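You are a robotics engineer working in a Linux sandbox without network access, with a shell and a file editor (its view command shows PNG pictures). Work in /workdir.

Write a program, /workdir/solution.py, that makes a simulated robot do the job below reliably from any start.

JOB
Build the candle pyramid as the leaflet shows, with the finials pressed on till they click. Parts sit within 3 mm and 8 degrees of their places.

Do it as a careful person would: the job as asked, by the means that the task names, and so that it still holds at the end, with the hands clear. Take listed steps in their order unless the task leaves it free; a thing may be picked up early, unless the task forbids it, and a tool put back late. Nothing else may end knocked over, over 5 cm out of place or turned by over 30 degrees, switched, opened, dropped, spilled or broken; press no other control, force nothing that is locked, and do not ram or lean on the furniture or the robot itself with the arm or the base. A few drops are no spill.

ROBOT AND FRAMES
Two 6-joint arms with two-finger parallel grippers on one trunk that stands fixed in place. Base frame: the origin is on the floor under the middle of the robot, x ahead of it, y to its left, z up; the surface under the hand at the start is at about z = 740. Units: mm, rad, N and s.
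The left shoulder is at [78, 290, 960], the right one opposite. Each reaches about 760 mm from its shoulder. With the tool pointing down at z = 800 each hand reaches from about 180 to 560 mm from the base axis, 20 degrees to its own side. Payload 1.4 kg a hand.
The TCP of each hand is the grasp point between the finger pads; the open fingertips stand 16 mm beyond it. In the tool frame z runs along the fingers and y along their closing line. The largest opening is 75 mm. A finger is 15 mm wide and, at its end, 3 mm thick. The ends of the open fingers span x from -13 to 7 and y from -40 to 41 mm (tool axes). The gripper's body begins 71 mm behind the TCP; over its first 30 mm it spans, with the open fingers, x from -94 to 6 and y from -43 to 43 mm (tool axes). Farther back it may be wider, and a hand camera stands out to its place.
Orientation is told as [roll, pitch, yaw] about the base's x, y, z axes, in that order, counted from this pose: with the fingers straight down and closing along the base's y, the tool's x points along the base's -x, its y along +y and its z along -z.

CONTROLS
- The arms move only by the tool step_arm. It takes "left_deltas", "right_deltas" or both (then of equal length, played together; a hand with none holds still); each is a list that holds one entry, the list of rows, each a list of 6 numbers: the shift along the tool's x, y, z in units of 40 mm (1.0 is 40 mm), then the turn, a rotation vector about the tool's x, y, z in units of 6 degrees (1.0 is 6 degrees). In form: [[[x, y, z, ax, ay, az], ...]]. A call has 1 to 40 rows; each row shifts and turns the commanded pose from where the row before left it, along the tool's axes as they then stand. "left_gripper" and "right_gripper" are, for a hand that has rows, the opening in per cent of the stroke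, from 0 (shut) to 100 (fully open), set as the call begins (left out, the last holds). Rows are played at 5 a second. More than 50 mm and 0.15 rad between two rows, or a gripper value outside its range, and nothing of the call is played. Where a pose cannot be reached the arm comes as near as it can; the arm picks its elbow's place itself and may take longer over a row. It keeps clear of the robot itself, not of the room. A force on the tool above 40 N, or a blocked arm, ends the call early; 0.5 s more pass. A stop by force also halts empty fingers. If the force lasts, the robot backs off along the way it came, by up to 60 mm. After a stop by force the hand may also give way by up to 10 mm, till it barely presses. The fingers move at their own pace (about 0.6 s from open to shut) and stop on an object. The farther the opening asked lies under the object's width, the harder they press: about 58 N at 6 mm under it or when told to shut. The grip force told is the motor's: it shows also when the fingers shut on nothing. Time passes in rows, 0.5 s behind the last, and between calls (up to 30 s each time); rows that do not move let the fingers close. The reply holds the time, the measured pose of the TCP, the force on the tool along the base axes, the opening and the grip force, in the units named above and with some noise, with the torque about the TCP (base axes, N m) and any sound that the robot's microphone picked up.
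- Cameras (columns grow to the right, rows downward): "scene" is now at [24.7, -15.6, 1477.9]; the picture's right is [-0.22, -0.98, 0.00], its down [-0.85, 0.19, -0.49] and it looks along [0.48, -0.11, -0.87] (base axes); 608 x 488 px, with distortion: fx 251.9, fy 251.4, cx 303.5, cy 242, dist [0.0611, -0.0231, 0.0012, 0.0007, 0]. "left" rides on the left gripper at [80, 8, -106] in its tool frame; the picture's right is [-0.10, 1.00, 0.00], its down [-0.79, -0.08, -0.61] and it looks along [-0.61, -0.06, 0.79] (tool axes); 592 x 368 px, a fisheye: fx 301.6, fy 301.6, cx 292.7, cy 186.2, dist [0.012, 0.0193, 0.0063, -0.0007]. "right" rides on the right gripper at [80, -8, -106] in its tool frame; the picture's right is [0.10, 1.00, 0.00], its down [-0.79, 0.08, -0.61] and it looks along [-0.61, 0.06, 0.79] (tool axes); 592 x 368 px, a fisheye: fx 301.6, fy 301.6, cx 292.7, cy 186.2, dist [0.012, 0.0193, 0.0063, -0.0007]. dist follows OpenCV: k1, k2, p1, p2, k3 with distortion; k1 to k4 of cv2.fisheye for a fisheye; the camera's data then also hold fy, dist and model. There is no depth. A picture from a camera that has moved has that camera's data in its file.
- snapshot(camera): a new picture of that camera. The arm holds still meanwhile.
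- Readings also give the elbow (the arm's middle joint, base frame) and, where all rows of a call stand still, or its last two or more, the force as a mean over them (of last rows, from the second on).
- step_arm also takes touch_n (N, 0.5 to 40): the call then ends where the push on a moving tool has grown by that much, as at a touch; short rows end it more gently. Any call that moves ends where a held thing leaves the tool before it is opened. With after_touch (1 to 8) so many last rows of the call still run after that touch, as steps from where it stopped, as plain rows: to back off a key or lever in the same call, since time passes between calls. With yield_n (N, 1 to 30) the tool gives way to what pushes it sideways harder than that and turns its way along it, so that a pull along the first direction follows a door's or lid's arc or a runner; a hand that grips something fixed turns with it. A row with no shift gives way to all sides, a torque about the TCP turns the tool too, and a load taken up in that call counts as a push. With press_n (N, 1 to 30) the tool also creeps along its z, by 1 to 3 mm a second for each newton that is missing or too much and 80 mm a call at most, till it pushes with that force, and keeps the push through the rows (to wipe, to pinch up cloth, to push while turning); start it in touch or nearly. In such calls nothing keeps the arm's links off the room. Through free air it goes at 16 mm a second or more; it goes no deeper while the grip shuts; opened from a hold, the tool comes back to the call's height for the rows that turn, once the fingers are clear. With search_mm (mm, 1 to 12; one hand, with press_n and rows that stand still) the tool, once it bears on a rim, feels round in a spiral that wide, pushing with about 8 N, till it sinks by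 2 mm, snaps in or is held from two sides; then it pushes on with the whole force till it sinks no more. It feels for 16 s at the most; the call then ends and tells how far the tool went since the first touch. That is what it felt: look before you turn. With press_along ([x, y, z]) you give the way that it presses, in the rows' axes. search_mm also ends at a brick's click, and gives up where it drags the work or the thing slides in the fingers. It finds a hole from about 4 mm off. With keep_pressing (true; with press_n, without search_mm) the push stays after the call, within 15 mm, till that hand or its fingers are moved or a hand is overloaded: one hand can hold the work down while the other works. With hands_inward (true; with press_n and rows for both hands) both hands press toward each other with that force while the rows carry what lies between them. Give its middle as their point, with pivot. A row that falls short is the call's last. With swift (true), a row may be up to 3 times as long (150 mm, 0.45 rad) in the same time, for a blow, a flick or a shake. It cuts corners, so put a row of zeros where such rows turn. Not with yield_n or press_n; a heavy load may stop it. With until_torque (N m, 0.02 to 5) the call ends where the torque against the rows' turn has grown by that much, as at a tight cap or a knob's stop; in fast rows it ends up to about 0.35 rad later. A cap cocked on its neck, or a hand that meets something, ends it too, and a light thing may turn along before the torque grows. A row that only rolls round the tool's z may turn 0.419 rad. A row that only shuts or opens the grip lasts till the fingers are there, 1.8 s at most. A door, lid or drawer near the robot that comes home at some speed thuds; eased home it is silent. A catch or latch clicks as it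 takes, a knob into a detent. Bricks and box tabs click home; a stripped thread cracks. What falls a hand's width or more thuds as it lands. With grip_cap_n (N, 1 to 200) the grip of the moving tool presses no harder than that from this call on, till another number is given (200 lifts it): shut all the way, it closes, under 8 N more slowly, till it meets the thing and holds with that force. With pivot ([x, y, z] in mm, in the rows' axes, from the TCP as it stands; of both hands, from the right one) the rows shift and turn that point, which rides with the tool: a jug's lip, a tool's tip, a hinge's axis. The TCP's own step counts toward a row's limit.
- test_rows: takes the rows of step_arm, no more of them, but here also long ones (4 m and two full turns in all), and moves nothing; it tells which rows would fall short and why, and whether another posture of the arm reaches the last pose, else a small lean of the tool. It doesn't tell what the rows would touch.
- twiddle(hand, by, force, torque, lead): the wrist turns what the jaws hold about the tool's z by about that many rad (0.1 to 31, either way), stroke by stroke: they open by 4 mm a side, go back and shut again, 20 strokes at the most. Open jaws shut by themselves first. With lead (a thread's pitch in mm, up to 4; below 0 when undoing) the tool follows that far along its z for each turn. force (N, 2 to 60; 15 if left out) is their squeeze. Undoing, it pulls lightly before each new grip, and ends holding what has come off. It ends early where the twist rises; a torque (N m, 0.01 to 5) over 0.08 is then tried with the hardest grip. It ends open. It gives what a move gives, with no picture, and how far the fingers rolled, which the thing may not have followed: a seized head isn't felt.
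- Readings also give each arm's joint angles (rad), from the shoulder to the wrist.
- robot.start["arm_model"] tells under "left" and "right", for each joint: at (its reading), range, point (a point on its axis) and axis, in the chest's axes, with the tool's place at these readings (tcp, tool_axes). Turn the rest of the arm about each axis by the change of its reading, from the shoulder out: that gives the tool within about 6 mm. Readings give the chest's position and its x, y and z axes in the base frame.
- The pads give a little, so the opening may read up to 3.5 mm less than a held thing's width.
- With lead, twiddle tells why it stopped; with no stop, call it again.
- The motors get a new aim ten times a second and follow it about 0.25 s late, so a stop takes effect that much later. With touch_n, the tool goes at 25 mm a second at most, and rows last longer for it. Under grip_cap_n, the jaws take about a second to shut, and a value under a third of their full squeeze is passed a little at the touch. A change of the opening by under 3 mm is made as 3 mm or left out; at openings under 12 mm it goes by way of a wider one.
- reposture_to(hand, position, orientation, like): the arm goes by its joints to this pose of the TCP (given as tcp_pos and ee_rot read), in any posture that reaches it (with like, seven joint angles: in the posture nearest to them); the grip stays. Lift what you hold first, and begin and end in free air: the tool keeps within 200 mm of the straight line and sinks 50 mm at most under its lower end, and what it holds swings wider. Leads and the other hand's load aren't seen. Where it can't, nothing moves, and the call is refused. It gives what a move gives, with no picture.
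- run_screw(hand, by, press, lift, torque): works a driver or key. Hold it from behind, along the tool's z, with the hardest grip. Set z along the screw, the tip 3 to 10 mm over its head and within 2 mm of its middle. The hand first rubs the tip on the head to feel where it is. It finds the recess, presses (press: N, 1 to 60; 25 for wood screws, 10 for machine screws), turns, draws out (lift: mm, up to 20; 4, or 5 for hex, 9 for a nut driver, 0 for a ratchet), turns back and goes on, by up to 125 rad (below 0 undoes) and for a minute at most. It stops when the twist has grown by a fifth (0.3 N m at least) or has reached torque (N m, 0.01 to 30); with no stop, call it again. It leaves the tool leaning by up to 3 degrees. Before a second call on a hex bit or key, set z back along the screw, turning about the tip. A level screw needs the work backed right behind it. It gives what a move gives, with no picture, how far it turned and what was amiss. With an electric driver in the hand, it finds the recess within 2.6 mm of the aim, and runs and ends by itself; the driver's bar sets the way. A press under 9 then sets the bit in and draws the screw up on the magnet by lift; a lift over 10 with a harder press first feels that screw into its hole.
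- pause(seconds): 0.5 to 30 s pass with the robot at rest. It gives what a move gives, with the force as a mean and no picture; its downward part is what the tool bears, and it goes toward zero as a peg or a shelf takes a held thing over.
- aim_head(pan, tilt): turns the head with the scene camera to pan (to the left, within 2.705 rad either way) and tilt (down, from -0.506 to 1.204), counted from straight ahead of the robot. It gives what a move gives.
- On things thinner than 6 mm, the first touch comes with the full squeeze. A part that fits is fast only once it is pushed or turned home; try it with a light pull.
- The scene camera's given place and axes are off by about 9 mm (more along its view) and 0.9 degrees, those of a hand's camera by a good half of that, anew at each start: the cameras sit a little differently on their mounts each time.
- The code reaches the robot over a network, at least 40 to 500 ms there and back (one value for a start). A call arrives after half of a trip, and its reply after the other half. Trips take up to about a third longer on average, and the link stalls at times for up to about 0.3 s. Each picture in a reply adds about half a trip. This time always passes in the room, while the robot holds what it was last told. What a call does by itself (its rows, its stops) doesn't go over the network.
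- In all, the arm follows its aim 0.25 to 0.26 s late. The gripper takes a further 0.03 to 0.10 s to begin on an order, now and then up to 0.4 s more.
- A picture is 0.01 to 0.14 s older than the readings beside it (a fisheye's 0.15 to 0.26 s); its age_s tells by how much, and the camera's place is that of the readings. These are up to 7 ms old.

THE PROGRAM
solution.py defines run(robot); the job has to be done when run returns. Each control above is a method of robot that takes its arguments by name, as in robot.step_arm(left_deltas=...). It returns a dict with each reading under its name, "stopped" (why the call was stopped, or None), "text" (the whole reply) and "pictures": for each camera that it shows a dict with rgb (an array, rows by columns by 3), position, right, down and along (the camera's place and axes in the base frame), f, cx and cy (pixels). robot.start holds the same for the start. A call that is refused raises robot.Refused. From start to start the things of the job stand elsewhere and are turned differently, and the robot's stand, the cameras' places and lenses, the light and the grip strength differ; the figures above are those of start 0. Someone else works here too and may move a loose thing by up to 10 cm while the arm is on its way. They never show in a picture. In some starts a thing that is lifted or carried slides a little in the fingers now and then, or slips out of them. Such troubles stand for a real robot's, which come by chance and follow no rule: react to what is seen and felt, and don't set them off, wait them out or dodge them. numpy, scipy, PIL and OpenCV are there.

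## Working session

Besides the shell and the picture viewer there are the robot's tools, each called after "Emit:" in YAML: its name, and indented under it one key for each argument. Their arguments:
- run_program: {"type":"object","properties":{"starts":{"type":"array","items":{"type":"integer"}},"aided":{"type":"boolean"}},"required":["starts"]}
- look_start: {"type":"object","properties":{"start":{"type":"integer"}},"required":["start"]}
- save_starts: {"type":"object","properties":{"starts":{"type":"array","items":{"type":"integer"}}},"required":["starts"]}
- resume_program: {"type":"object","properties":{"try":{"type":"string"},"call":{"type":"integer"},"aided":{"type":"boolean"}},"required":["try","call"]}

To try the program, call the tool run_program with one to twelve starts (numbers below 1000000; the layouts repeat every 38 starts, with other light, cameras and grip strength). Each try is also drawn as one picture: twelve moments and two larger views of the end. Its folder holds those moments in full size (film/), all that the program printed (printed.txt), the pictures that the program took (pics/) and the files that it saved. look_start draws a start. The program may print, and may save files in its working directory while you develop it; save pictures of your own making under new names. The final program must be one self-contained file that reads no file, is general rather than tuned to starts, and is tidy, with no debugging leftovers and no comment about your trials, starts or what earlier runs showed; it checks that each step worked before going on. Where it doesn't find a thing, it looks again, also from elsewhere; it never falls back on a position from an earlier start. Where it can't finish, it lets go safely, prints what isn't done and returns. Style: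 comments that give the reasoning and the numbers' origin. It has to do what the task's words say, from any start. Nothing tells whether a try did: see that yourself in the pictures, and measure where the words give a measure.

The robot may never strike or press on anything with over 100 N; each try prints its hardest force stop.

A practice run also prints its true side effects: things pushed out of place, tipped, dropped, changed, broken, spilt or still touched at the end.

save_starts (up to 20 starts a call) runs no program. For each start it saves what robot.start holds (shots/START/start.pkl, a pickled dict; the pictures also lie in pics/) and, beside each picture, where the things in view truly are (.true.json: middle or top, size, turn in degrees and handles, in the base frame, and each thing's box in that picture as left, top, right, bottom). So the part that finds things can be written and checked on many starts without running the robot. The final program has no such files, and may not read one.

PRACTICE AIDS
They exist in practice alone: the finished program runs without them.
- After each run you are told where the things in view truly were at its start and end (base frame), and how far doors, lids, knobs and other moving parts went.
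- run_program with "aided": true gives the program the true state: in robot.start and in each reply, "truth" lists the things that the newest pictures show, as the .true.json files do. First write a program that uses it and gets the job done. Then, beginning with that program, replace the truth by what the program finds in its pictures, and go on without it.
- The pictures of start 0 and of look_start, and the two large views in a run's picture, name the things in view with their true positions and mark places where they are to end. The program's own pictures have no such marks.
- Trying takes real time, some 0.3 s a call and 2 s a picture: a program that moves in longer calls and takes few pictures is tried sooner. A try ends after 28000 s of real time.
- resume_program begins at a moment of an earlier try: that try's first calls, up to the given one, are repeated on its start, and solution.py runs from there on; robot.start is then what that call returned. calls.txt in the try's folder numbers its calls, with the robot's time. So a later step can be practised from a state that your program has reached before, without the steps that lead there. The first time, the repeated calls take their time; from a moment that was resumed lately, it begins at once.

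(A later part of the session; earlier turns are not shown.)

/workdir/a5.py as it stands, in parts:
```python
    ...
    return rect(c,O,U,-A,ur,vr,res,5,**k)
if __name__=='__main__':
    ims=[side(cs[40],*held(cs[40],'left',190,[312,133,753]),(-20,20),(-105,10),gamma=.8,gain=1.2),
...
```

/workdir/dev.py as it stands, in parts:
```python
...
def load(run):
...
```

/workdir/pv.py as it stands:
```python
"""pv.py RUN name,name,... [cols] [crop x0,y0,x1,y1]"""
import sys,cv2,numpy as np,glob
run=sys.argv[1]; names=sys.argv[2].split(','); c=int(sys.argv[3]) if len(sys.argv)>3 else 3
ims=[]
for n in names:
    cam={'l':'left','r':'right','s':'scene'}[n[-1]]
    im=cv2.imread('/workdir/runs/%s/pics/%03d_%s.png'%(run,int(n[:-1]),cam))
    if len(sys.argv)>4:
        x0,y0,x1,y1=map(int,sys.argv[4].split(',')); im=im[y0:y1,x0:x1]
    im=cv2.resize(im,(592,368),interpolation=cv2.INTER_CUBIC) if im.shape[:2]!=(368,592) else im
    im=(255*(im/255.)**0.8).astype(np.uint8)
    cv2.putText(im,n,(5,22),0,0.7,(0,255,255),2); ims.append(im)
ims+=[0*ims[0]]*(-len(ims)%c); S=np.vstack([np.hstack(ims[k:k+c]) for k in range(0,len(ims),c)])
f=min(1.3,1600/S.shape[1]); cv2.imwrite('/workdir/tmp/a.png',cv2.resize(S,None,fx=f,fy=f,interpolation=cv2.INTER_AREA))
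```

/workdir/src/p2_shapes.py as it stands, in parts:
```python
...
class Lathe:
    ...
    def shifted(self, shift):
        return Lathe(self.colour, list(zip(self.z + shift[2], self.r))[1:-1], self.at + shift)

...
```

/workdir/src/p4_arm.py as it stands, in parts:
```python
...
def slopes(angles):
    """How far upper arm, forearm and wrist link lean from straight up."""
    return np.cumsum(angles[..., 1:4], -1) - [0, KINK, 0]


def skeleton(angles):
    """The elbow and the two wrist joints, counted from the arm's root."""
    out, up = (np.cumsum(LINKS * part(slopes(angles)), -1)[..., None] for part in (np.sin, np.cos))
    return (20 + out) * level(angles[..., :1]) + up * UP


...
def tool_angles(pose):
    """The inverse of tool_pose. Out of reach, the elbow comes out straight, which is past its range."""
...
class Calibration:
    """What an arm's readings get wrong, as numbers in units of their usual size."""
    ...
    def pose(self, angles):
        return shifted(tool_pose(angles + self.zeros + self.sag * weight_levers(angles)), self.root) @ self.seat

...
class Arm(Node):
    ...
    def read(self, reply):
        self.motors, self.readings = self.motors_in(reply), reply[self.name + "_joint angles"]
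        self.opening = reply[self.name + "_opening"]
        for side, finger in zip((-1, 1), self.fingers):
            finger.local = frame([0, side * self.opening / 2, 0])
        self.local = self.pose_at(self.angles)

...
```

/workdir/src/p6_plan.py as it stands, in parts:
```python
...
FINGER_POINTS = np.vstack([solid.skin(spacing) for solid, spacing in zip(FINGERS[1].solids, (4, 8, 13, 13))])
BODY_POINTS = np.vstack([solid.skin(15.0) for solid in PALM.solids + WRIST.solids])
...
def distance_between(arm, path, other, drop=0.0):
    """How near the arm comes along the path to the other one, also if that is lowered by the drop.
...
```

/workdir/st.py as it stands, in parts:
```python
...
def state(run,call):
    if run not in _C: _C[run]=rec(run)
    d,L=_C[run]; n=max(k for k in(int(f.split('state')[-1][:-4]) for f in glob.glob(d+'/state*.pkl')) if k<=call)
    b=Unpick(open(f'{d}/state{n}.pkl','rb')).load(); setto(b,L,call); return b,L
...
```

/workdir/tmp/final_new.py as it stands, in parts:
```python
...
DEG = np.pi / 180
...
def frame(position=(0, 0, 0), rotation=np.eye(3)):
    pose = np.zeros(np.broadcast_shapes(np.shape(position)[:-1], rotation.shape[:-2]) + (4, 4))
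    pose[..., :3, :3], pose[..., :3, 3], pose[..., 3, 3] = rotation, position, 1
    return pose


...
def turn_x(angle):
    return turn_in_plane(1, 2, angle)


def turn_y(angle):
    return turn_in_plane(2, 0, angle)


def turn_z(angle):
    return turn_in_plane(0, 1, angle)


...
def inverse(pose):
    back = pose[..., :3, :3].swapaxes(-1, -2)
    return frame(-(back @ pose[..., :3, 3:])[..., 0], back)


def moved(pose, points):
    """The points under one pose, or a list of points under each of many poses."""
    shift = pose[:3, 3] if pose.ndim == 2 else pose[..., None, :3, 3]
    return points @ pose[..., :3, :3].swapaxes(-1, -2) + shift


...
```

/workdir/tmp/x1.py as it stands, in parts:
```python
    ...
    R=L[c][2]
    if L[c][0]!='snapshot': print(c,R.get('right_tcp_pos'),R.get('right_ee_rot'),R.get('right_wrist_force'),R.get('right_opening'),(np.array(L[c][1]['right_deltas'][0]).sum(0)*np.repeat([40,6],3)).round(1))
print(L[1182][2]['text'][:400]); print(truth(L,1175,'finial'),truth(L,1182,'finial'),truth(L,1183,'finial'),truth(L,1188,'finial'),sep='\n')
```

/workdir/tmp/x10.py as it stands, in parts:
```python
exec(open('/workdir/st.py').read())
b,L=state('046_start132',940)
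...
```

View /workdir/tmp/a.png

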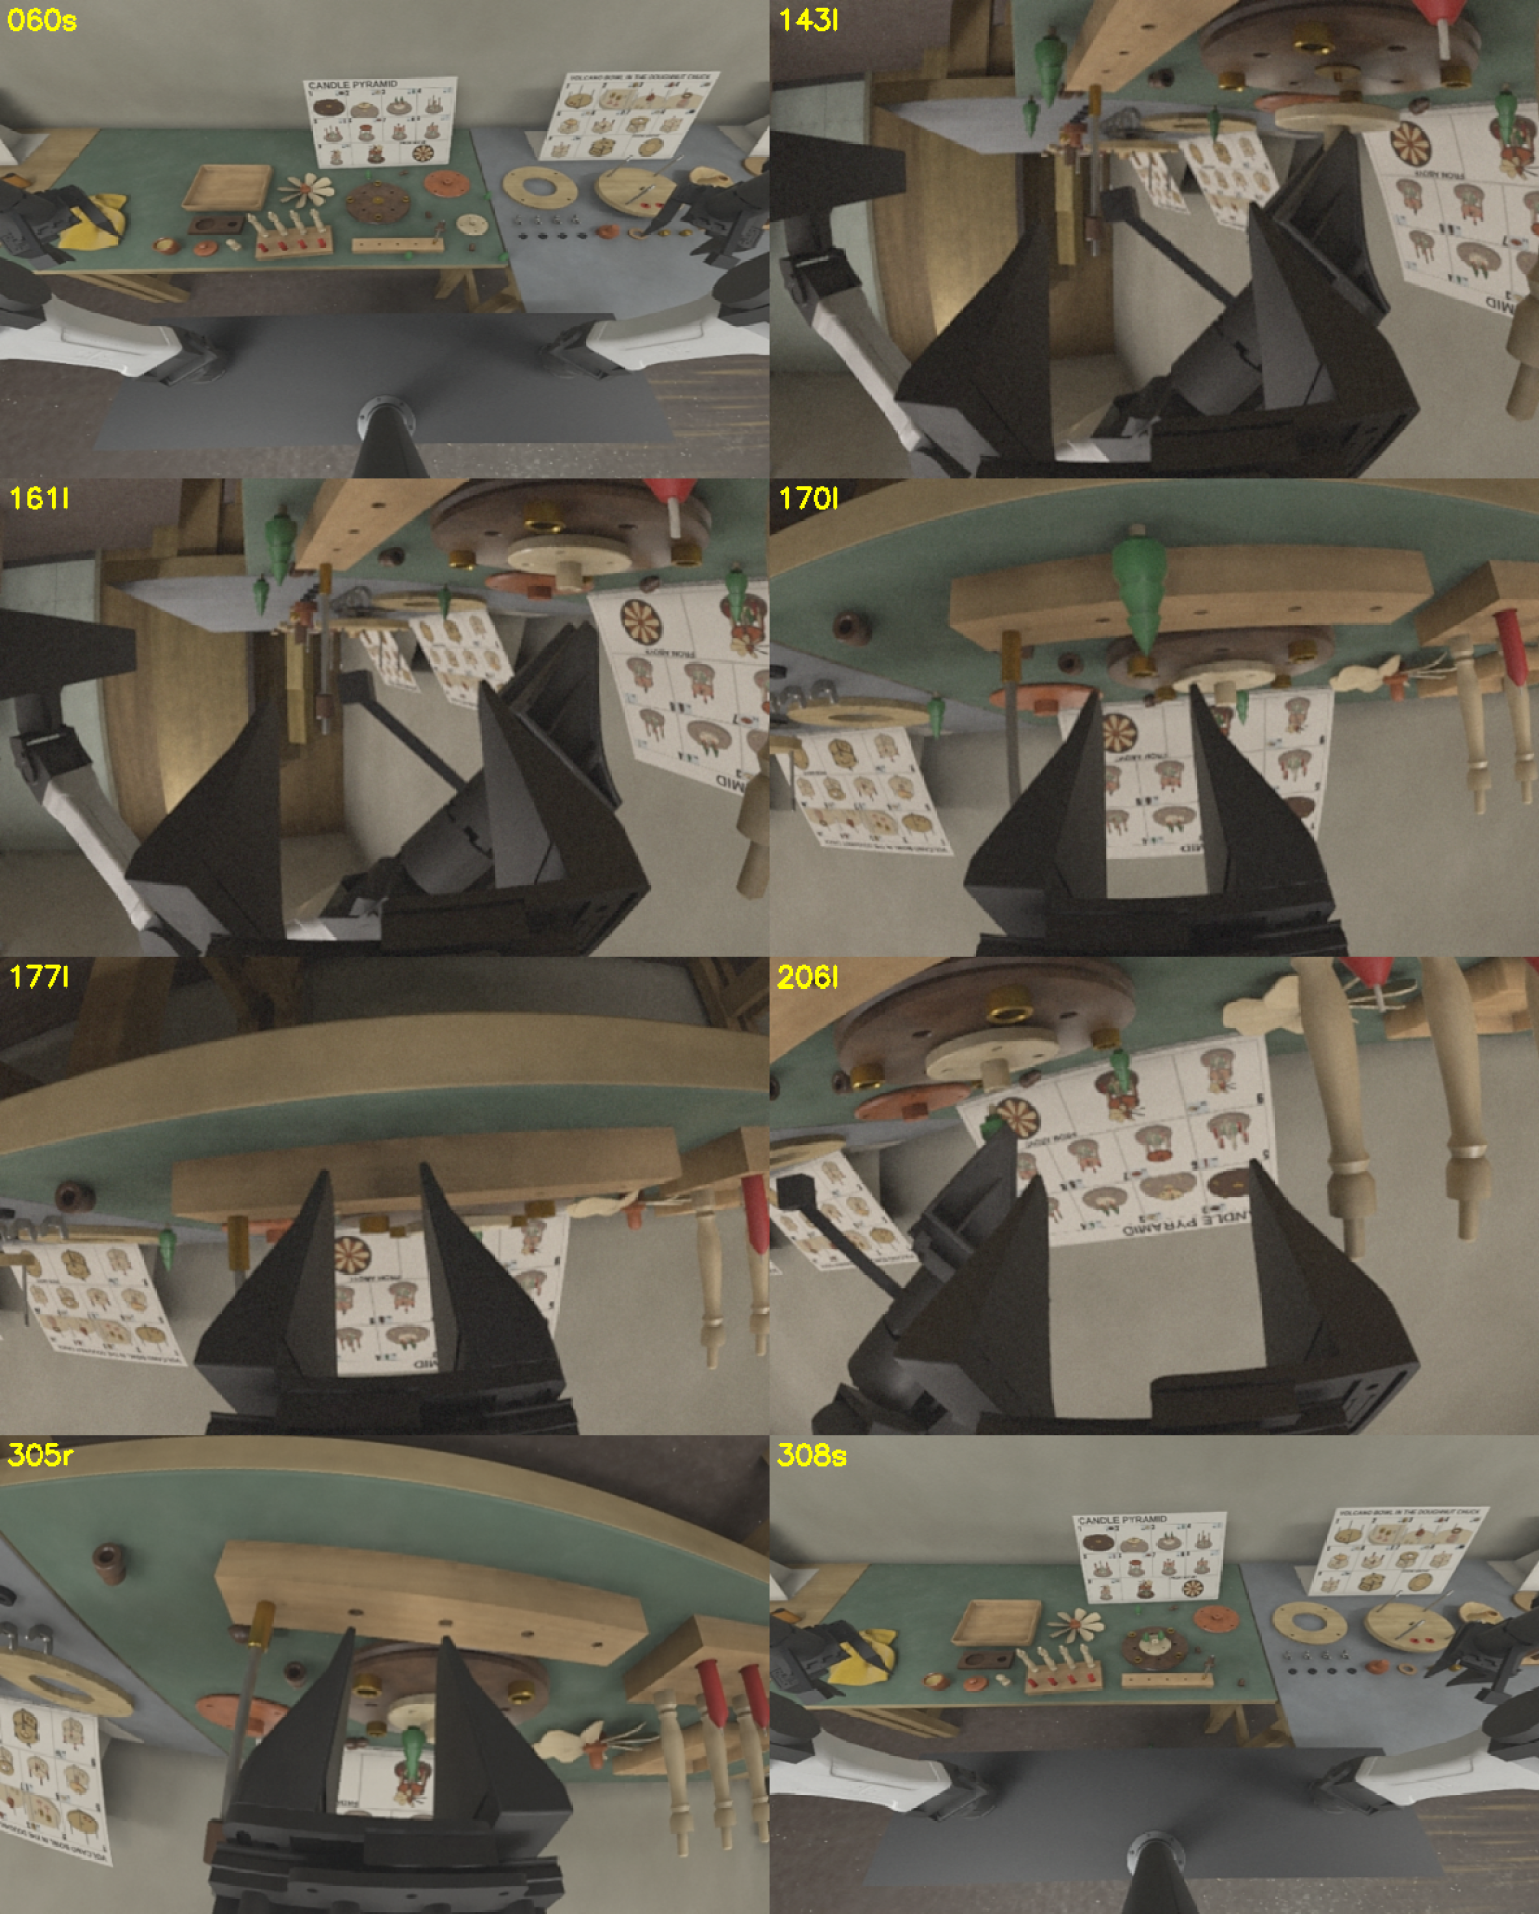

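```bash
cd /workdir && cat src/p6_plan.py
```

```text
# ---------------------------------------------------------------- room to move

def hand_points(opening):
    """Points on a hand's surface in its tool frame, closest together at the fingertips."""
    return np.vstack([FINGER_POINTS * [1, side, 1] + [0, side * opening / 2, 0] for side in (-1, 1)] + [BODY_POINTS])


FINGER_POINTS = np.vstack([solid.skin(spacing) for solid, spacing in zip(FINGERS[1].solids, (4, 8, 13, 13))])
BODY_POINTS = np.vstack([solid.skin(15.0) for solid in PALM.solids + WRIST.solids])
BALL = unit(np.array([corner for corner in itertools.product((-1, 0, 1), repeat=3) if any(corner)]))


def link_points(arm, angles, radius=42):
    """Points on the forearm, the wrist and the motor that stands out from it, as balls along them."""
    angles = angles + arm.calibration.zeros
    elbow, wrist, sideways = np.moveaxis(skeleton(angles), -2, 0)
    motor = sideways - 55 * (turn_z(angles[..., 0]) @ turn_y(slopes(angles)[..., 2]))[..., 0]
    centres = np.stack([wrist + (elbow - wrist) * share for share in np.linspace(0, 1, 6)] + [sideways, motor], -2)
    return (centres[..., None, :] + radius * BALL).reshape(*angles.shape[:-1], 8 * len(BALL), 3) + arm.calibration.root


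class Relief:
    """The heights of all that stands on the bench, on a grid of 1 mm, widened by a range of margins.

    Hands come and go from straight above, so the room under an overhang is of no use to them.
    """
    CORNER, CELLS = np.array([0, -700]), (1000, 1460)
    MARGINS = np.array([0, 1, 2, 3, 4, 6, 8, 11, 15, 20, 26])

    def __init__(self, things, clutter):
        first = (self.CORNER - GRID[0, 0, :2]) / GRID_STEP
        cells = [np.round(first[k] + np.arange(self.CELLS[k]) / GRID_STEP).astype(int) for k in (0, 1)]
        heights = np.int16(clutter.take(cells[0], 0, mode="clip").take(cells[1], 1, mode="clip"))
        heights[:PLATE_FRONT - 6] = PLATE_TOP - TABLE
        for thing in things + [Thing(PEDESTAL, frame([60, y, TABLE]), FIXED) for y in (-300, 300)]:
            for points in thing.shape.skins:
                self.raise_under(heights, moved(thing.pose, points) - [*self.CORNER, TABLE])
        layers = [heights]
        for step in np.diff(self.MARGINS):
            disc = np.hypot(*np.mgrid[-step:step + 1, -step:step + 1]) < step + 0.2 + 0.3 * (len(layers) % 2)
            layers.append(cv2.dilate(layers[-1], np.uint8(disc)))
        self.layers = np.stack(layers)

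    @staticmethod
    def raise_under(heights, points):
        low = np.maximum(points[:, :2].min(0) - 1, 0).astype(int)
        window = heights[low[0]:max(int(points[:, 0].max()) + 2, 0), low[1]:max(int(points[:, 1].max()) + 2, 0)]
        solid, corners = np.zeros_like(window), np.int32(np.round(points[:, :2] - low))[:, ::-1]
        for height in np.unique(np.round(points[:, 2])) if window.size else ():
            cv2.fillConvexPoly(solid, cv2.convexHull(corners[points[:, 2] >= height - 1]), float(height))
        np.maximum(window, solid, out=window)

    def gaps(self, points, sideways=0.0, below=0.0):
        """For each list of points, the least level distance to anything, less the allowances."""
        x, y = (np.clip(points[..., k] + (0.5 - self.CORNER[k]), 0, self.CELLS[k] - 1).astype(np.int32) for k in (0, 1))
        height = points[..., 2] - TABLE - below
        near = height < self.layers[-1][x, y]
        gaps = np.full(near.shape, 40.0, np.float32)
        gaps[near] = np.r_[-1, self.MARGINS][(height[near] >= self.layers[:, x[near], y[near]]).sum(0)]
        return (gaps - sideways).min(-1)

    def hides(self, points, eyes):
        """For each point and eye, whether anything stands between them."""
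        return self.gaps(np.linspace(points, eyes, 20, axis=-2)[..., 2:, :]) < 0

    def hand_gaps(self, poses, points):
        # The farther from the TCP, the less exactly the hand's shape and place are known.
        allowance = np.clip(np.linalg.norm(points, axis=1) / 20 - 1.5, 0, 5)
        return self.gaps(moved(np.float32(poses), np.float32(points)), allowance, 1.2 + allowance)


def arm_points(arm, angles, radius=42):
    """Points all over an arm, with what it holds, at one or many sets of joint angles."""
    points = hand_points(arm.opening)[::2]
    if arm.held:
        points = np.r_[points, moved(arm.held.local, arm.held.shape.skin[::len(arm.held.shape.skin) // 250 + 1])]
    return np.concatenate([moved(arm.pose_at(angles), points), link_points(arm, angles, radius)], -2)


def ascent(arm, angles, relief, steps=30):
    """Joint angles that lift the tool in steps of 10 mm.

    It goes straight up at first and while the elbow is well bent. After that it draws back as
    well, or the shoulder alone lifts it, whichever has more room.
    """
    path = [angles]
    for step in range(steps):
        here = path[-1]
        shifts = 10 * UP - np.array([[0], [4], [8]]) * level(here[0])
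        ways = np.r_[arm.angles_at(shifted(arm.pose_at(here), shifts)), [here - [0, 0.02, 0, 0, 0, 0]]]
        straightening = (min(here[2], KINK + 0.65) - ways[:, 2]).clip(0) * (step > 2)
        cramped = arm.leeway(ways) < min(arm.leeway(here), 0.04) - 1e-6
        costs = np.array([0, 0.3, 0.6, 1]) + 30 * straightening + 100 * cramped
        if costs.argmin() > 0:
            costs += 10 / relief.gaps(arm_points(arm, ways)).clip(0.5, 20)
        path.append(ways[costs.argmin()])


def over_the_top(arm, goal, relief):
    """The way up from where the arm is and the way down to the goal, high enough to cross between."""
    def clear(angles):
        return relief.gaps(arm_points(arm, angles), below=25.0) >= 20

    ways = [ascent(arm, arm.angles, relief), ascent(arm, goal, relief)]
    heights, ends = [arm.pose_at(way)[:, 2, 3] for way in ways], [np.argmax(clear(way)) for way in ways]
    while max(ends) < len(ways[0]):
        up, down = ways[0][:ends[0] + 1], ways[1][ends[1]::-1]
        across = between(up[-1], down[0], strides(up[-1], down[0], 20, 0.1))
        if clear(across).all():
            return up, across, down
        ends[int(heights[1][ends[1]] < heights[0][ends[0]])] += 1
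    raise Trouble(f"the {arm.name} arm has no free way")


def distance_between(arm, path, other, drop=0.0):
    """How near the arm comes along the path to the other one, also if that is lowered by the drop.

    The links count as thicker here, since the robot stops well before they would meet.
    """
    points = arm_points(other, other.angles_at(shifted(other.pose, np.unique([0, -drop / 2, -drop])[:, None] * UP)), 52)
    return cKDTree(np.vstack(points)).query(arm_points(arm, path, 52)[..., ::2, :], distance_upper_bound=100)[0].min()


# ---------------------------------------------------------------- grasps

SPINS = frame(rotation=turn_z(np.arange(0, 360, 10) * DEG))
PICK_ROOM, RELEASE_ROOM = 11.0, 7.0     # how much wider than the part the fingers open
HOVER = 48.0    # over a grasp; the fingertips then clear a pillar's top by 13


class Grasps:
    """The ways to hold a part across its axis, as tool poses in the part's frame.

    Each site gives the height over the foot where the pads end, and the part's width there.
    The fingers are at one of the leans (degrees) from the axis, which they cross at one of the
    depths beyond the TCP. A keyed part has holes to line up, so its spin in the hand matters.
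    """
    PAD = np.array([(6.8, 0, 16), (-4.2, 0, 16), (6.8, 0, 4), (-15, 0, 4)])

    def __init__(self, shape, sites, depths, leans, keyed=False, by_ends=False):
        rows = []
        for (rank, (height, width)), depth, lean in itertools.product(enumerate(sites), depths, leans):
            pose = frame(rotation=attitude(0, lean * DEG)) @ frame(-depth * UP)
            crossing = (height - moved(pose, self.PAD)[:, 2].min()) * UP
            if shape.distance(moved(shifted(pose, crossing), hand_points(width + 3))).min() > 0.3:
                # A small forward lean gives the hand's camera its best view. At -37 degrees it sees
                # the part end on, and cannot tell how far off it is. A deep grip holds best.
                cost = min(((lean - 20) / 60) ** 2, 2) + 12 * np.exp(-((lean + 37) / 14) ** 2) + (depth / 12) ** 4
                rows.append((shifted(pose, crossing), crossing, width, cost + 3 * rank))
        for side, height, lean in itertools.product((-90, 90), (2, 3.5), range(-30, 51, 20)) if by_ends else ():
            # Between foot and tip, to get a lying part out from where its sides cannot be reached.
            pose = frame(rotation=attitude(side * DEG, lean * DEG)) @ frame([-1.3, 0, -12])
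            pose = shifted(pose, (height - moved(pose, self.PAD)[:, 2].min()) * UP)
            rows.append((inverse(shape.rests()[1]) @ pose, shape.middle, shape.height, 5 + height / 2))
        self.poses, self.crossings, self.widths, self.costs = map(np.array, zip(*rows))
        self.keyed = keyed


STEEP, ANY_LEAN = range(-20, 70, 5), range(-120, 121, 10)
GRASPS = {
    CUP: Grasps(CUP, [(2.5, 20.5)], [9], STEEP),
    BAR: Grasps(BAR, [(8, 45)], [9], STEEP),
    TURNTABLE: Grasps(TURNTABLE, [(11, 18)], [7], STEEP, keyed=True),
    CROWN: Grasps(CROWN, [(11.5, 32)], [7], STEEP, keyed=True),
    WHEEL: Grasps(WHEEL, [(28.5, 18)], [7], STEEP),
    TREE: Grasps(TREE, [(15, 21), (24, 18), (35, 13)], [6, 10, 12],
                 [*range(-150, -20, 15), *STEEP, *range(70, 151, 10)]),
    PILLAR: Grasps(PILLAR, [(104, 18), (46, 18)], [4, 11], ANY_LEAN),
    CANDLE: Grasps(CANDLE, [(40, 14)], [4, 12], ANY_LEAN),
    FINIAL: Grasps(FINIAL, [(2.5, 18)], [7, 11, 13], range(-145, 146, 10), by_ends=True),
    SHAFT: Grasps(SHAFT, [(130, 16)], [5, 11.5], ANY_LEAN),
}


def body_gaps(arm, angles, points):
    """How far a hand stays from the robot's body as the readings have it, since the robot refuses to go nearer."""
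    # Besides the hand itself it keeps two balls clear, one round the fingertips and one round their roots.
    points, radii = np.r_[points, [(0, 0, 10), (-44, 0, -30)]], np.r_[np.zeros(len(points)), 17, 45]
    x, y, z = np.moveaxis(moved(shifted(tool_pose(angles), [60, 300 * arm.side, 960]), points), -1, 0)
    plate = x - PLATE_FRONT, z - PLATE_TOP - 15
    pedestal = np.hypot(x - 60, np.abs(y) - 300) - PEDESTAL.radius, z - TABLE - PEDESTAL.height
    return (np.linalg.norm(np.clip([plate, pedestal], 0, None), axis=1).min(0) - radii).min(-1)


def slant_costs(poses):
    """A closing line that is not level would tip the part as the fingers shut or open."""
    return 25 * poses[..., 2, 1] ** 2


def pose_costs(arm, poses, relief, opening, lift=HOVER, reserve=1):
    """How awkward each tool pose is to come down to; infinite where it is out of reach or has no room.

    A plan keeps a reserve of both, since a part never sits in the fingers quite as planned.
    """
    angles = arm.angles_at(np.array([poses, shifted(poses, lift * UP)]))
    # A nearly straight elbow has little reach left for corrections, and makes them coarse.
    spare, angles = arm.leeway(angles - [0, 0, 0.08, 0, 0, 0]).min(0), angles[0]
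    left, gaps, points = np.flatnonzero(spare > 0.02 + 0.04 * reserve), np.zeros(len(poses)), hand_points(opening)
    for some in (points[ConvexHull(points).vertices], points[::6], points):
        for batch in np.array_split(left, len(left) * len(some) // 200000 + 1):
            gaps[batch] = relief.hand_gaps(shifted(poses[batch], 2.5 * (1 - reserve) * UP), some)
            if (poses[batch, 0, 3] < 380).any():    # aims lead by 5 to 10 mm
                gaps[batch] = np.minimum(gaps[batch], (body_gaps(arm, angles[batch], some) - 10) / 3)
        left = left[gaps[left] >= reserve]
    costs = np.full(len(poses), np.inf)
    # The weights make a roomy pose with a well-bent elbow and a straight wrist cost about 1.
    posture = 0.25 * (angles[left, 4:] ** 2).sum(1) + (0.9 / (angles[left, 2] - KINK).clip(0.45, 1.2)) ** 4 - 0.3
    costs[left] = 8 / gaps[left].clip(0.5, 15) + 0.15 / spare[left].clip(None, 0.5) + posture
    # No camera measures the links, so their places are known to a centimetre only.
    room = relief.gaps(link_points(arm, angles[left]), 8, 8)
    costs[left] += np.where(room < 0, np.inf, (12 - room).clip(0) / 3)
    return costs


class Holds:
    """All grasps of a part at one pose, with their costs.

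    The axes of the costs are: arm, grasp, choices that are free again at the next pose, and
    the spin in the hand that a keyed part keeps. A lying part may be taken a little askew,
    since the closing fingers turn it straight.
    """

    def __init__(self, arms, thing, relief, room=PICK_ROOM, lift=HOVER, picking=True):
        grasps, pose = GRASPS[thing.shape], thing.pose
        choices = [(0, room)] + [(0, 6)] * picking
        if picking and tilt_of(pose) > 1:
            choices += [(k * 15, room + abs(k) * 6) for k in (-1, 1, -2, 2)]
        skews, rooms = np.array(choices).T[..., None]
        spins = SPINS[::18] if thing.shape is BAR else SPINS[np.abs((pose @ SPINS)[:, 2, 1]) < 0.4]
        crossings = moved(pose, grasps.crossings)[:, None, None]
        tools = frame(crossings, turn_z(skews * DEG)) @ shifted(pose @ spins @ grasps.poses[:, None, None], -crossings)
        widths = grasps.widths[:, None, None]
        openings = np.broadcast_to(widths + rooms, tools.shape[:3])
        own = grasps.costs[:, None, None] / 2 + (skews * widths / 270) ** 2 + 3 * (rooms < room) + slant_costs(tools)
        costs = np.array([own] * len(arms))
        for (arm, each), opening in itertools.product(zip(arms, costs), np.unique(openings)):
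            each[openings == opening] += pose_costs(arm, tools[openings == opening], relief, opening, lift)
        for (arm, each), (height, cost) in itertools.product(zip(arms, costs), [(lift, 4), (0, 1.5)] * picking):
            # Without a view of the part, the grasp has only the survey to go by.
            free = each < np.inf
            eyes = (tools[free] @ arm.mount)[:, :3, 3] + height * UP
            each[free] += cost * relief.hides(np.broadcast_to(crossings, (*free.shape, 3))[free], eyes)
        axes = (len(tools), -1, len(SPINS) // 4) if grasps.keyed else (len(tools), -1, 1)
        self.tools, self.openings = tools.reshape(*axes, 4, 4), openings.reshape(axes)
        self.costs = costs.reshape(len(arms), *axes)
        self.least = self.costs.min(2, keepdims=True)


def viewpoints(arm, target):
    """Joint angles that show the target in the part of the hand's picture that the fingers leave free."""
    heading, dip, distance, aside, below = np.array(list(itertools.product(
        np.arange(0, 360, 15) * DEG, np.array([12, 25, 40, 55, 70]) * DEG, (185, 225, 280, 350, 430),
        np.array([-25, 0, 25]) * DEG, np.array([16, 25]) * DEG))).T
    sight = attitude(heading, np.pi / 2 - dip)
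    rotation = sight @ turn_x(aside) @ turn_y(below)
    angles = arm.angles_at(frame(target - sight[:, :, 2] * distance[:, None] - rotation @ arm.mount[:3, 3], rotation))
    return angles[arm.leeway(angles) > 0.08]
```

```bash
cd /workdir && cat st.py mk.sh fin.py | head -80; cat runs/047_start996/pics/1223_right.json; echo; grep -l "short by" runs/*/log.txt | tail -20; grep -h "short by" runs/04[0-6]*/log.txt | cut -c1-220 | sed 's/^ *[0-9]* *//' | sort | uniq -c | sort -rn | head -30
```

```text
"""state(run, call): the last checkpoint before that call, with arms set to the readings at that call."""
import os; os.environ['OMP_NUM_THREADS']='1'; os.environ['OPENBLAS_NUM_THREADS']='1'
import sys,pickle,glob,json
os.makedirs('/workdir/tmp/w',exist_ok=True); os.chdir('/workdir/tmp/w')
exec(compile(open('/workdir/solution.py').read(),'/workdir/solution.py','exec'))
src=open('/workdir/d2.py').read(); exec(src[src.index('def rec('):src.index('class Replay')]); exec(src[src.index('def overlay('):src.index('KIND=')])
_C={}
def state(run,call):
    if run not in _C: _C[run]=rec(run)
    d,L=_C[run]; n=max(k for k in(int(f.split('state')[-1][:-4]) for f in glob.glob(d+'/state*.pkl')) if k<=call)
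    b=Unpick(open(f'{d}/state{n}.pkl','rb')).load(); setto(b,L,call); return b,L
def setto(b,L,call):
    for a in b.arms: a.trim=np.eye(4); a.read(next(r for _,_,r in L[call::-1] if a.name+'_joint angles' in r))
def truth(L,call,word):
    return [(t['centre'],t['tilt']) for t in next(r['truth'] for _,_,r in L[call::-1] if r.get('truth')) if word in t['name']]
def pics(run,calls,crop=None,w=750):
    d,L=_C.get(run) or rec(run); ims=[]
    for c in calls:
        c=next(i for i in range(c,len(L)) if L[i][0]=='snapshot'); cam=L[c][1]['camera']; im=cv2.imread(L[c][2]['pictures'][cam]['file'])
        im=(np.clip((im/255.)**.75*1.15,0,1)*255).astype(np.uint8); im=im if cam=='scene' else im[::-1,::-1]
        im=cv2.resize(im,(w,w*368//592),interpolation=cv2.INTER_CUBIC); cv2.putText(im,'%d %s'%(c,cam),(5,18),0,.6,(0,255,255),2); ims.append(im)
    ims+=[0*ims[0]]*(len(ims)%2*(len(ims)>1)); cv2.imwrite('/workdir/tmp/a.png',np.vstack([np.hstack(ims[k:k+2]) for k in range(0,len(ims),2)]))
import re
def commanded(L,a):
    """call -> joint aims of its rows, by adding up the rows"""
    P=tool_pose(a.motors_in(L[0][2])); out={}
    for i,(n,k,r) in enumerate(L):
        if a.name+'_deltas' not in k: continue
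        m=re.search(r'row (\d+):[^)]*short by ([\d.]+) mm and ([\d.]+) rad',r['text']); out[i]=[]
        for j,row in enumerate(k[a.name+'_deltas'][0]):
            row=np.array(row)*np.repeat([40,6*DEG],3)
            if m and j+1==int(m[1]): P=P@twist(row*(1-float(m[2])/np.linalg.norm(row[:3]))); out[i]+=[tool_angles(P)]*2; break
            P=P@twist(row); out[i].append(tool_angles(P))
        if r['stopped']: P=tool_pose(a.motors_in(r))
    return out
def replay_look(b,run,call,subjects,arms):
    d,L=_C[run]; setto(b,L,call)
    if not hasattr(b,'casts'): b.casts=old_casts(d+'/x')
    def picture(cam):
        c=next(i for i in range(call,0,-1) if L[i][0]=='snapshot' and L[i][1]['camera']==cam)
        return dict(with_rgb(d,L[c][2])['pictures'][cam],bench=b.casts[cam])
    b.picture=picture; return b.look(arms,subjects)
cat src/p[1-8]*.py src/dev_rec.py src/dev_job.py exp.py > solution.py; python -c "import ast;ast.parse(open('solution.py').read())"
"""Builds the final solution.py: drops #DEV lines; a '#DEV-' guard also dedents its body."""
import glob,ast
out,guard=[],None
for l in ''.join(open(f).read() for f in sorted(glob.glob('/workdir/src/p*.py'))).split('\n'):
    ind=len(l)-len(l.lstrip())
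    if guard is not None and l.strip() and ind<=guard: guard=None
    if l.endswith('#DEV-'): guard=ind
    elif not l.endswith('#DEV'): out.append(l[4:] if guard is not None else l)
s='\n'.join(out); ast.parse(s); open('/workdir/solution.py','w').write(s); print(len(out),'lines; longest',max(map(len,out)))
{"position": [491.3, -40.6, 1059.1], "right": [-0.4587, -0.871, 0.1759], "down": [-0.8859, 0.4635, -0.0148], "along": [-0.0686, -0.1626, -0.9843], "f": 301.6, "cx": 292.7, "cy": 186.2, "fy": 301.6, "dist": [0.012, 0.0193, 0.0063, -0.0007], "model": "fisheye", "age_s": 0.175}
runs/035_start41/log.txt
runs/035_start5/log.txt
runs/035_start56/log.txt
runs/036_start14/log.txt
runs/036_start19/log.txt
runs/038_start32/log.txt
runs/038_start34/log.txt
runs/041_start46/log.txt
runs/043_start48/log.txt
runs/044_start79/log.txt
runs/044_start84/log.txt
      1 HEARD None None row 8: the arm would meet the other arm; short by 6.0 mm and 0.017 rad)
      1 HEARD None None row 4: the arm would meet the robot's body; short by 3.0 mm and 0.017 rad)
      1 HEARD None None row 3: the arm would meet the other arm; short by 20.0 mm and 0.052 rad)
      1 HEARD None None row 2: the arm would meet the robot's body; short by 5.0 mm and 0.017 rad)
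      1 HEARD None None row 23: the arm would meet the other arm; short by 4.0 mm and 0.035 rad)
      1 HEARD None None row 1: the arm would meet the robot's body; short by 3.0 mm and 0.017 rad)
```

```bash
cd /workdir && python pv.py 047_start996 1223r,1224l 2; python - <<'E'
import cv2,numpy as np
a=cv2.imread('/workdir/tmp/a.png'); import glob
f=sorted(glob.glob('/workdir/runs/047_start996/film/*'))[-1]; b=cv2.imread(f)[40:260,130:520]; b=cv2.resize(b,(a.shape[1],int(220*a.shape[1]/390)),interpolation=cv2.INTER_CUBIC); b=(255*(b/255.)**.7).astype(np.uint8)
cv2.imwrite('/workdir/tmp/a.png',np.vstack([a,b]))
E
```

```text
(no output)
```

View /workdir/tmp/a.png

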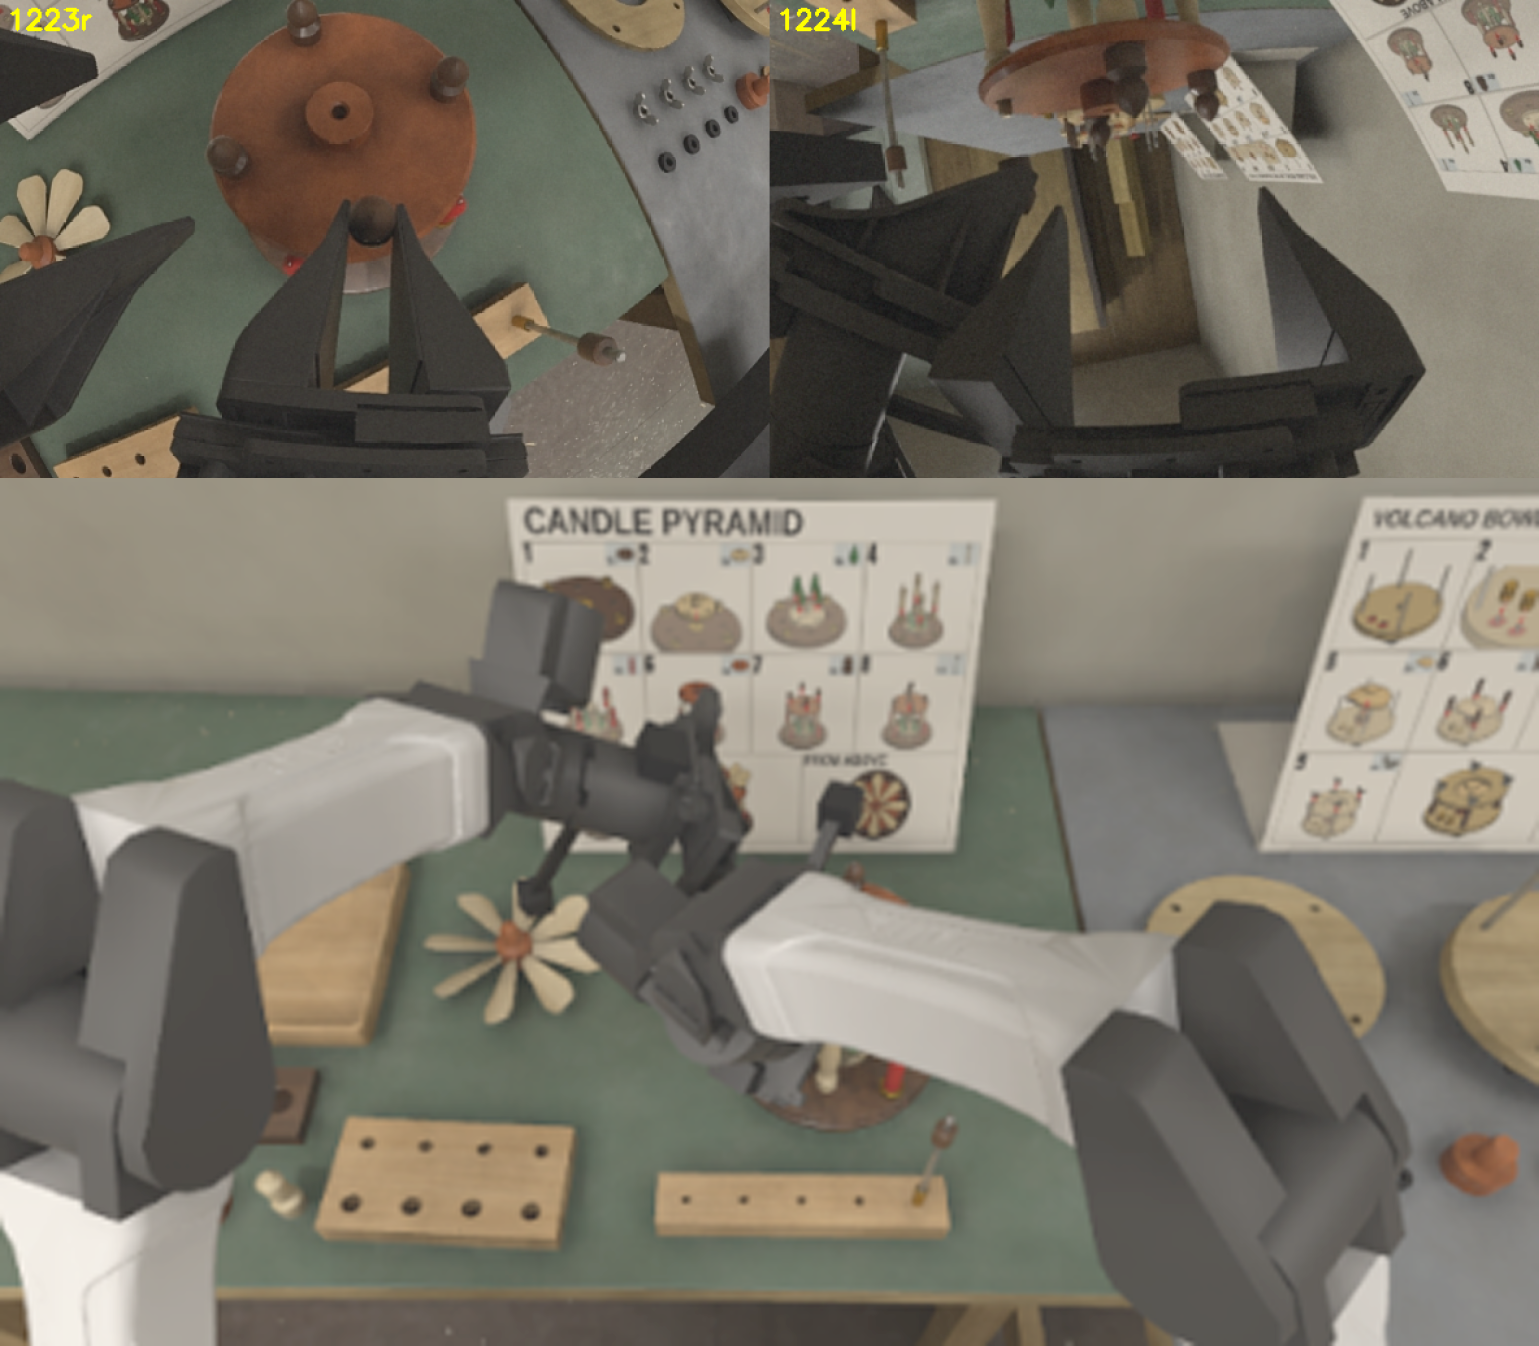

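```bash
cd /workdir && bash mk.sh && grep -H "other arm" runs/*/log.txt | cut -c1-150 | tail -40; cat > tmp/q20.py <<'E'
exec(open('/workdir/st.py').read())
import subprocess
ev=subprocess.run('grep -H "other arm" /workdir/runs/0[2-4]*/log.txt',shell=True,capture_output=True,text=True).stdout.strip().split('\n')
class A:
    def __init__(s,side,q,op): s.side,s.q,s.opening=side,q,op; s.calibration=Calibration(side,np.zeros(len(Calibration.SIZES)))
def groups(a):
    P=a.calibration.pose(a.q); e,w,sw=skeleton(a.q)+a.calibration.root
    motor=sw-55*(turn_z(a.q[0])@turn_y(slopes(a.q)[2]))[:,0]
    F=np.vstack([FINGER_POINTS*[1,s,1]+[0,s*a.opening/2,0] for s in(-1,1)])
    return {'fing':(moved(P,F),0),'body':(moved(P,BODY_POINTS),0),'tipball':(moved(P,np.array([[0,0,10.]])),17),'rootball':(moved(P,np.array([[-44,0,-30.]])),45),
      'fore':(np.linspace(w,e,20),42),'side':(sw[None],42),'motor':(motor[None],42)}
def report(a,b):
    R=[(cKDTree(p).query(q)[0].min()-r-s,n,m) for n,(p,r) in groups(a).items() for m,(q,s) in groups(b).items()]
    return ' '.join('%s-%s %.0f'%(n,m,d) for d,n,m in sorted(R)[:4])
if __name__=='__main__':
  for l in ev:
    run=l.split('/')[3]; call=int(l.split(':')[1].split()[0])
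    try: b,L=state(run,call)
    except Exception as x: print(run,'no state',x); continue
    k=int('right_deltas' in L[call][1]); a,o=b.arms[k],b.arms[1-k]
    print(run,call,a.name,'true %.0f'%distance_between(a,a.angles,o),'|',report(A(a.side,a.motors,a.opening),A(o.side,o.motors,o.opening)))
  As=[]
  for f,side,op in(('1223_right',-1,18),('1224_left',1,75)):
    j=json.load(open('/workdir/runs/047_start996/pics/%s.json'%f)); C=frame(j['position'],np.array([j['right'],j['down'],j['along']]).T)
    M=frame([80,8*side,-106],turn_z((90+5.6*side)*DEG)@turn_x(-37.66*DEG)); q=tool_angles(shifted(C@inverse(M),[-60,-300*side,-960])); print(q); As.append(A(side,q,op))
  print(report(*As))
E
python tmp/q20.py; sed -n '/^FINGERS/,/^PEDESTAL/p' src/p2_shapes.py | head -40
```

```text
runs/041_start46/log.txt: 699  HEARD None None row 8: the arm would meet the other arm; short by 6.0 mm and 0.017 rad)
runs/043_start48/log.txt: 489  HEARD None None row 23: the arm would meet the other arm; short by 4.0 mm and 0.035 rad)
runs/043_start48/log.txt: 490  HEARD None None row 3: the arm would meet the other arm; short by 20.0 mm and 0.052 rad)
041_start46 699 left true 43 | fore-motor 46 fore-fing 51 fore-body 62 body-rootball 69
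043_start48 489 left true 55 | rootball-rootball 21 rootball-fing 25 body-fing 36 tipball-fing 45
043_start48 490 left true 55 | rootball-rootball 21 rootball-fing 25 body-fing 36 tipball-fing 45
[ 0.8   0.73  1.29  1.06  0.69 -1.84]
[-0.33  0.6   1.42  0.29  0.92  0.73]
body-fing 6 motor-fing 8 body-rootball 17 motor-body 20
FINGERS = [Shape("finger", finger(side)) for side in (-1, 1)]
PALM = Shape("palm", [box("hand", (-97, 9), (-48, 48), (-90, -61))])
# What a hand's own camera does not see: the gripper's end block and motor, the camera and its stalk.
WRIST = Shape("wrist", [box("hand", (-97, -72), (-30, 30), (-110, -90)),
                        Lathe("hand", [(-200, 31), (-90, 31)], (-44, 0)),
                        box("hand", (74, 100), (-21, 21), (-131, -105)),
                        box("hand", (-15, 74), (-16, 16), (-131, -115))])
# The robot's own plate, and the pedestal on it that an arm stands on.
PLATE_FRONT, PLATE_TOP = 151, 850
PEDESTAL = Shape("pedestal", [Lathe("hand", [(0, 62), (245, 62)])])
```

```bash
cd /workdir && echo tree > tmp/stop_at && cat exp.py && cat lg.sh
```

```text
TROUBLES=[0]
def trouble_hook(b):
    TROUBLES[0]+=1
    if os.path.exists('/workdir/tmp/stop_on_trouble') or TROUBLES[0]>13 or CLOCK[0].time>5000: traceback.print_exc(file=LOG); raise RuntimeError('stop')
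def run(robot):
    b=begin(robot,Builder)
    try: b.build(); note('DONE')
    except Exception: traceback.print_exc(file=LOG,chain=False); LOG.flush()
# lg.sh RUN [level] [from] [to]
f=$(ls -d /workdir/runs/$1 )/log.txt; L=${2:-1}
awk -v lo=${3:-0} -v hi=${4:-99999} -v L=$L '/^ *[0-9]+ /{n=$1; s=substr($0,6); match(s,/^ */); if(n>=lo&&n<=hi&&(RLENGTH<L|| (L>=2&&RLENGTH<=L))&&!(L<4&&$2=="settle")&&!(L<3&&$2=="look")) {gsub(/  +/," "); print substr($0,1,150)}; next} /^[A-Za-z<]/&&!/^Traceback/{print substr($0,1,150)}' $f
```

Emit:
run_program:
  starts: [999]
  aided: true

```text
start 999: the program ran to its end; ended at 612 s after 210 calls; force stops 0; side effects: none; picture: runs/048_start999/film.png
truly, at the start (base frame, mm): pyramid base middle [595.0, 10.0, 755.0], turned -90.0 degrees; maple turntable middle [495.0, -251.0, 753.0], turned -82.0 degrees; cherry crown middle [692.0, -204.0, 752.0], turned -88.0 degrees; fan shaft middle [408.0, -134.0, 825.0], turned -90.0 degrees; vane wheel middle [655.0, 226.0, 763.0], turned -97.0 degrees; maple pillar middle [443.0, 303.0, 822.0], turned -83.0 degrees; turned tree middle [366.0, -66.0, 767.0], turned 0.0 degrees; red candle middle [390.0, 297.0, 780.0], turned -83.0 degrees; maple pillar middle [449.0, 255.0, 822.0], turned -83.0 degrees; turned tree middle [723.0, 39.0, 767.0], turned 32.0 degrees; red candle middle [395.0, 249.0, 780.0], turned -83.0 degrees; maple pillar middle [454.0, 207.0, 822.0], turned -83.0 degrees; turned tree middle [359.0, -303.0, 767.0], turned 161.0 degrees; red candle middle [401.0, 201.0, 780.0], turned -83.0 degrees; maple pillar middle [460.0, 160.0, 822.0], turned -83.0 degrees; turned tree middle [609.0, -309.0, 767.0], turned 32.0 degrees
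truly, at the end (base frame, mm): pyramid base middle [548.0, -9.0, 755.0], turned -142.0 degrees; maple turntable middle [547.0, -9.0, 776.0], turned -51.0 degrees; cherry crown middle [692.0, -204.0, 752.0], turned -88.0 degrees; fan shaft middle [408.0, -134.0, 825.0], turned -90.0 degrees; vane wheel middle [655.0, 226.0, 763.0], turned -97.0 degrees; maple pillar middle [443.0, 303.0, 822.0], turned -83.0 degrees; turned tree middle [366.0, -66.0, 767.0], turned 0.0 degrees; red candle middle [390.0, 297.0, 780.0], turned -83.0 degrees; maple pillar middle [449.0, 255.0, 822.0], turned -83.0 degrees; turned tree middle [723.0, 39.0, 767.0], turned 32.0 degrees; red candle middle [395.0, 249.0, 780.0], turned -83.0 degrees; maple pillar middle [454.0, 207.0, 822.0], turned -83.0 degrees; turned tree middle [359.0, -303.0, 767.0], turned 161.0 degrees; red candle middle [401.0, 201.0, 780.0], turned -83.0 degrees; maple pillar middle [460.0, 160.0, 822.0], turned -83.0 degrees; turned tree middle [570.0, 9.0, 791.0], turned 71.0 degrees
A turntable has been seen in its place.
A tree has been seen in its place.
```

```bash
cd /workdir && rm tmp/stop_at && cat > tmp/probe.py <<'E'
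def run(robot):
    s=robot.start
    print(s['text'][:1500])
    for cam in ('left','right'):
        r=robot.snapshot(camera=cam)
        print([(t['name'],t['centre'],t['tilt']) for t in r.get('truth',[]) if 'tree' in t['name'] or 'candle' in t['name'] or 'base' in t['name']])
E
cp tmp/probe.py solution.py
```

```text
(no output)
```

Emit:
resume_program:
  try: "047_start999"
  call: 144
  aided: true

```text
start 999: the program ran to its end; ended at 454 s after 2 calls; force stops 0; side effects: py tree0 on the floor; picture: runs/049_start999/film.png
truly, at the start (base frame, mm): pyramid base middle [595.0, 10.0, 755.0], turned -90.0 degrees; maple turntable middle [495.0, -251.0, 753.0], turned -82.0 degrees; cherry crown middle [692.0, -204.0, 752.0], turned -88.0 degrees; fan shaft middle [408.0, -134.0, 825.0], turned -90.0 degrees; vane wheel middle [655.0, 226.0, 763.0], turned -97.0 degrees; maple pillar middle [443.0, 303.0, 822.0], turned -83.0 degrees; turned tree middle [366.0, -66.0, 767.0], turned 0.0 degrees; red candle middle [390.0, 297.0, 780.0], turned -83.0 degrees; maple pillar middle [449.0, 255.0, 822.0], turned -83.0 degrees; turned tree middle [723.0, 39.0, 767.0], turned 32.0 degrees; red candle middle [395.0, 249.0, 780.0], turned -83.0 degrees; maple pillar middle [454.0, 207.0, 822.0], turned -83.0 degrees; turned tree middle [359.0, -303.0, 767.0], turned 161.0 degrees; red candle middle [401.0, 201.0, 780.0], turned -83.0 degrees; maple pillar middle [460.0, 160.0, 822.0], turned -83.0 degrees; turned tree middle [609.0, -309.0, 767.0], turned 32.0 degrees
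truly, at the end (base frame, mm): pyramid base middle [548.0, -10.0, 755.0], turned -36.0 degrees; maple turntable middle [548.0, -10.0, 776.0], turned -36.0 degrees; cherry crown middle [692.0, -204.0, 752.0], turned -88.0 degrees; fan shaft middle [408.0, -134.0, 825.0], turned -90.0 degrees; vane wheel middle [655.0, 226.0, 763.0], turned -97.0 degrees; maple pillar middle [443.0, 303.0, 822.0], turned -83.0 degrees; turned tree middle [363.0, 5.0, 9.0], turned 12.0 degrees; maple pillar middle [449.0, 255.0, 822.0], turned -83.0 degrees; turned tree middle [723.0, 39.0, 767.0], turned 32.0 degrees; red candle middle [395.0, 249.0, 780.0], turned -83.0 degrees; maple pillar middle [454.0, 207.0, 822.0], turned -83.0 degrees; turned tree middle [359.0, -303.0, 767.0], turned 161.0 degrees; red candle middle [401.0, 201.0, 780.0], turned -83.0 degrees; maple pillar middle [460.0, 160.0, 822.0], turned -83.0 degrees; turned tree middle [609.0, -309.0, 767.0], turned 32.0 degrees; red candle middle [406.0, 153.0, 780.0], turned -83.0 degrees
time_s: 453.4
left_tcp_pos: [360.0, -71.1, 822.6]
left_ee_rot: [-0.021, -0.782, 0.009]
left_wrist_force: [-0.2, 0.5, -2.3]
left_ft_torque: [-0.12, -0.09, 0.0]
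left_opening: 31.9
left_finger_force: 0.0
left_joint angles: [1.044, 0.644, 0.0, 1.728, 0.295, 2.217, 0.883]
left_elbow: [149.9, 145.8, 1171.0]
right_tcp_pos: [290.3, -492.4, 996.6]
right_ee_rot: [0.002, -0.195, -0.695]
right_wrist_force: [-2.9, 0.5, -2.2]
right_ft_torque: [0.06, -0.01, 0.03]
right_opening: 25.6
right_finger_force: 0.1
right_joint angles: [-0.696, 0.093, 0.0, 1.646, 1.206, 1.569, -0.002]
right_elbow: [93.9, -328.9, 1223.0]
left joints allow a turn about the tool's z of: [2.967, -1.047]
chest position: [0.1, 0.0, 959.9]
chest axes: [[1.0, 0.0, 0.0], [0.0, 1.0, 0.0], [0.0, 0.0, 1.0]]
head pan, tilt: [0.002, 1.049]
[('pyramid base', [548.0, -10.0, 755.0], 0), ('turned tree', [363.0, 5.0, 9.0], 101), ('red candle', [390.0, 297.0, 780.0], 0), ('turned tree', [723.0, 39.0, 767.0], 0), ('red candle', [395.0, 249.0, 780.0], 0), ('turned tree', [359.0, -303.0, 767.0], 0), ('red candle', [401.0, 201.0, 780.0], 0), ('turned tree', [609.0, -309.0, 767.0], 0)]
[('pyramid base', [548.0, -10.0, 755.0], 0), ('turned tree', [363.0, 5.0, 9.0], 101), ('turned tree', [723.0, 39.0, 767.0], 0), ('red candle', [395.0, 249.0, 780.0], 0), ('turned tree', [359.0, -303.0, 767.0], 0), ('red candle', [401.0, 201.0, 780.0], 0), ('turned tree', [609.0, -309.0, 767.0], 0), ('red candle', [406.0, 153.0, 780.0], 0)]
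```

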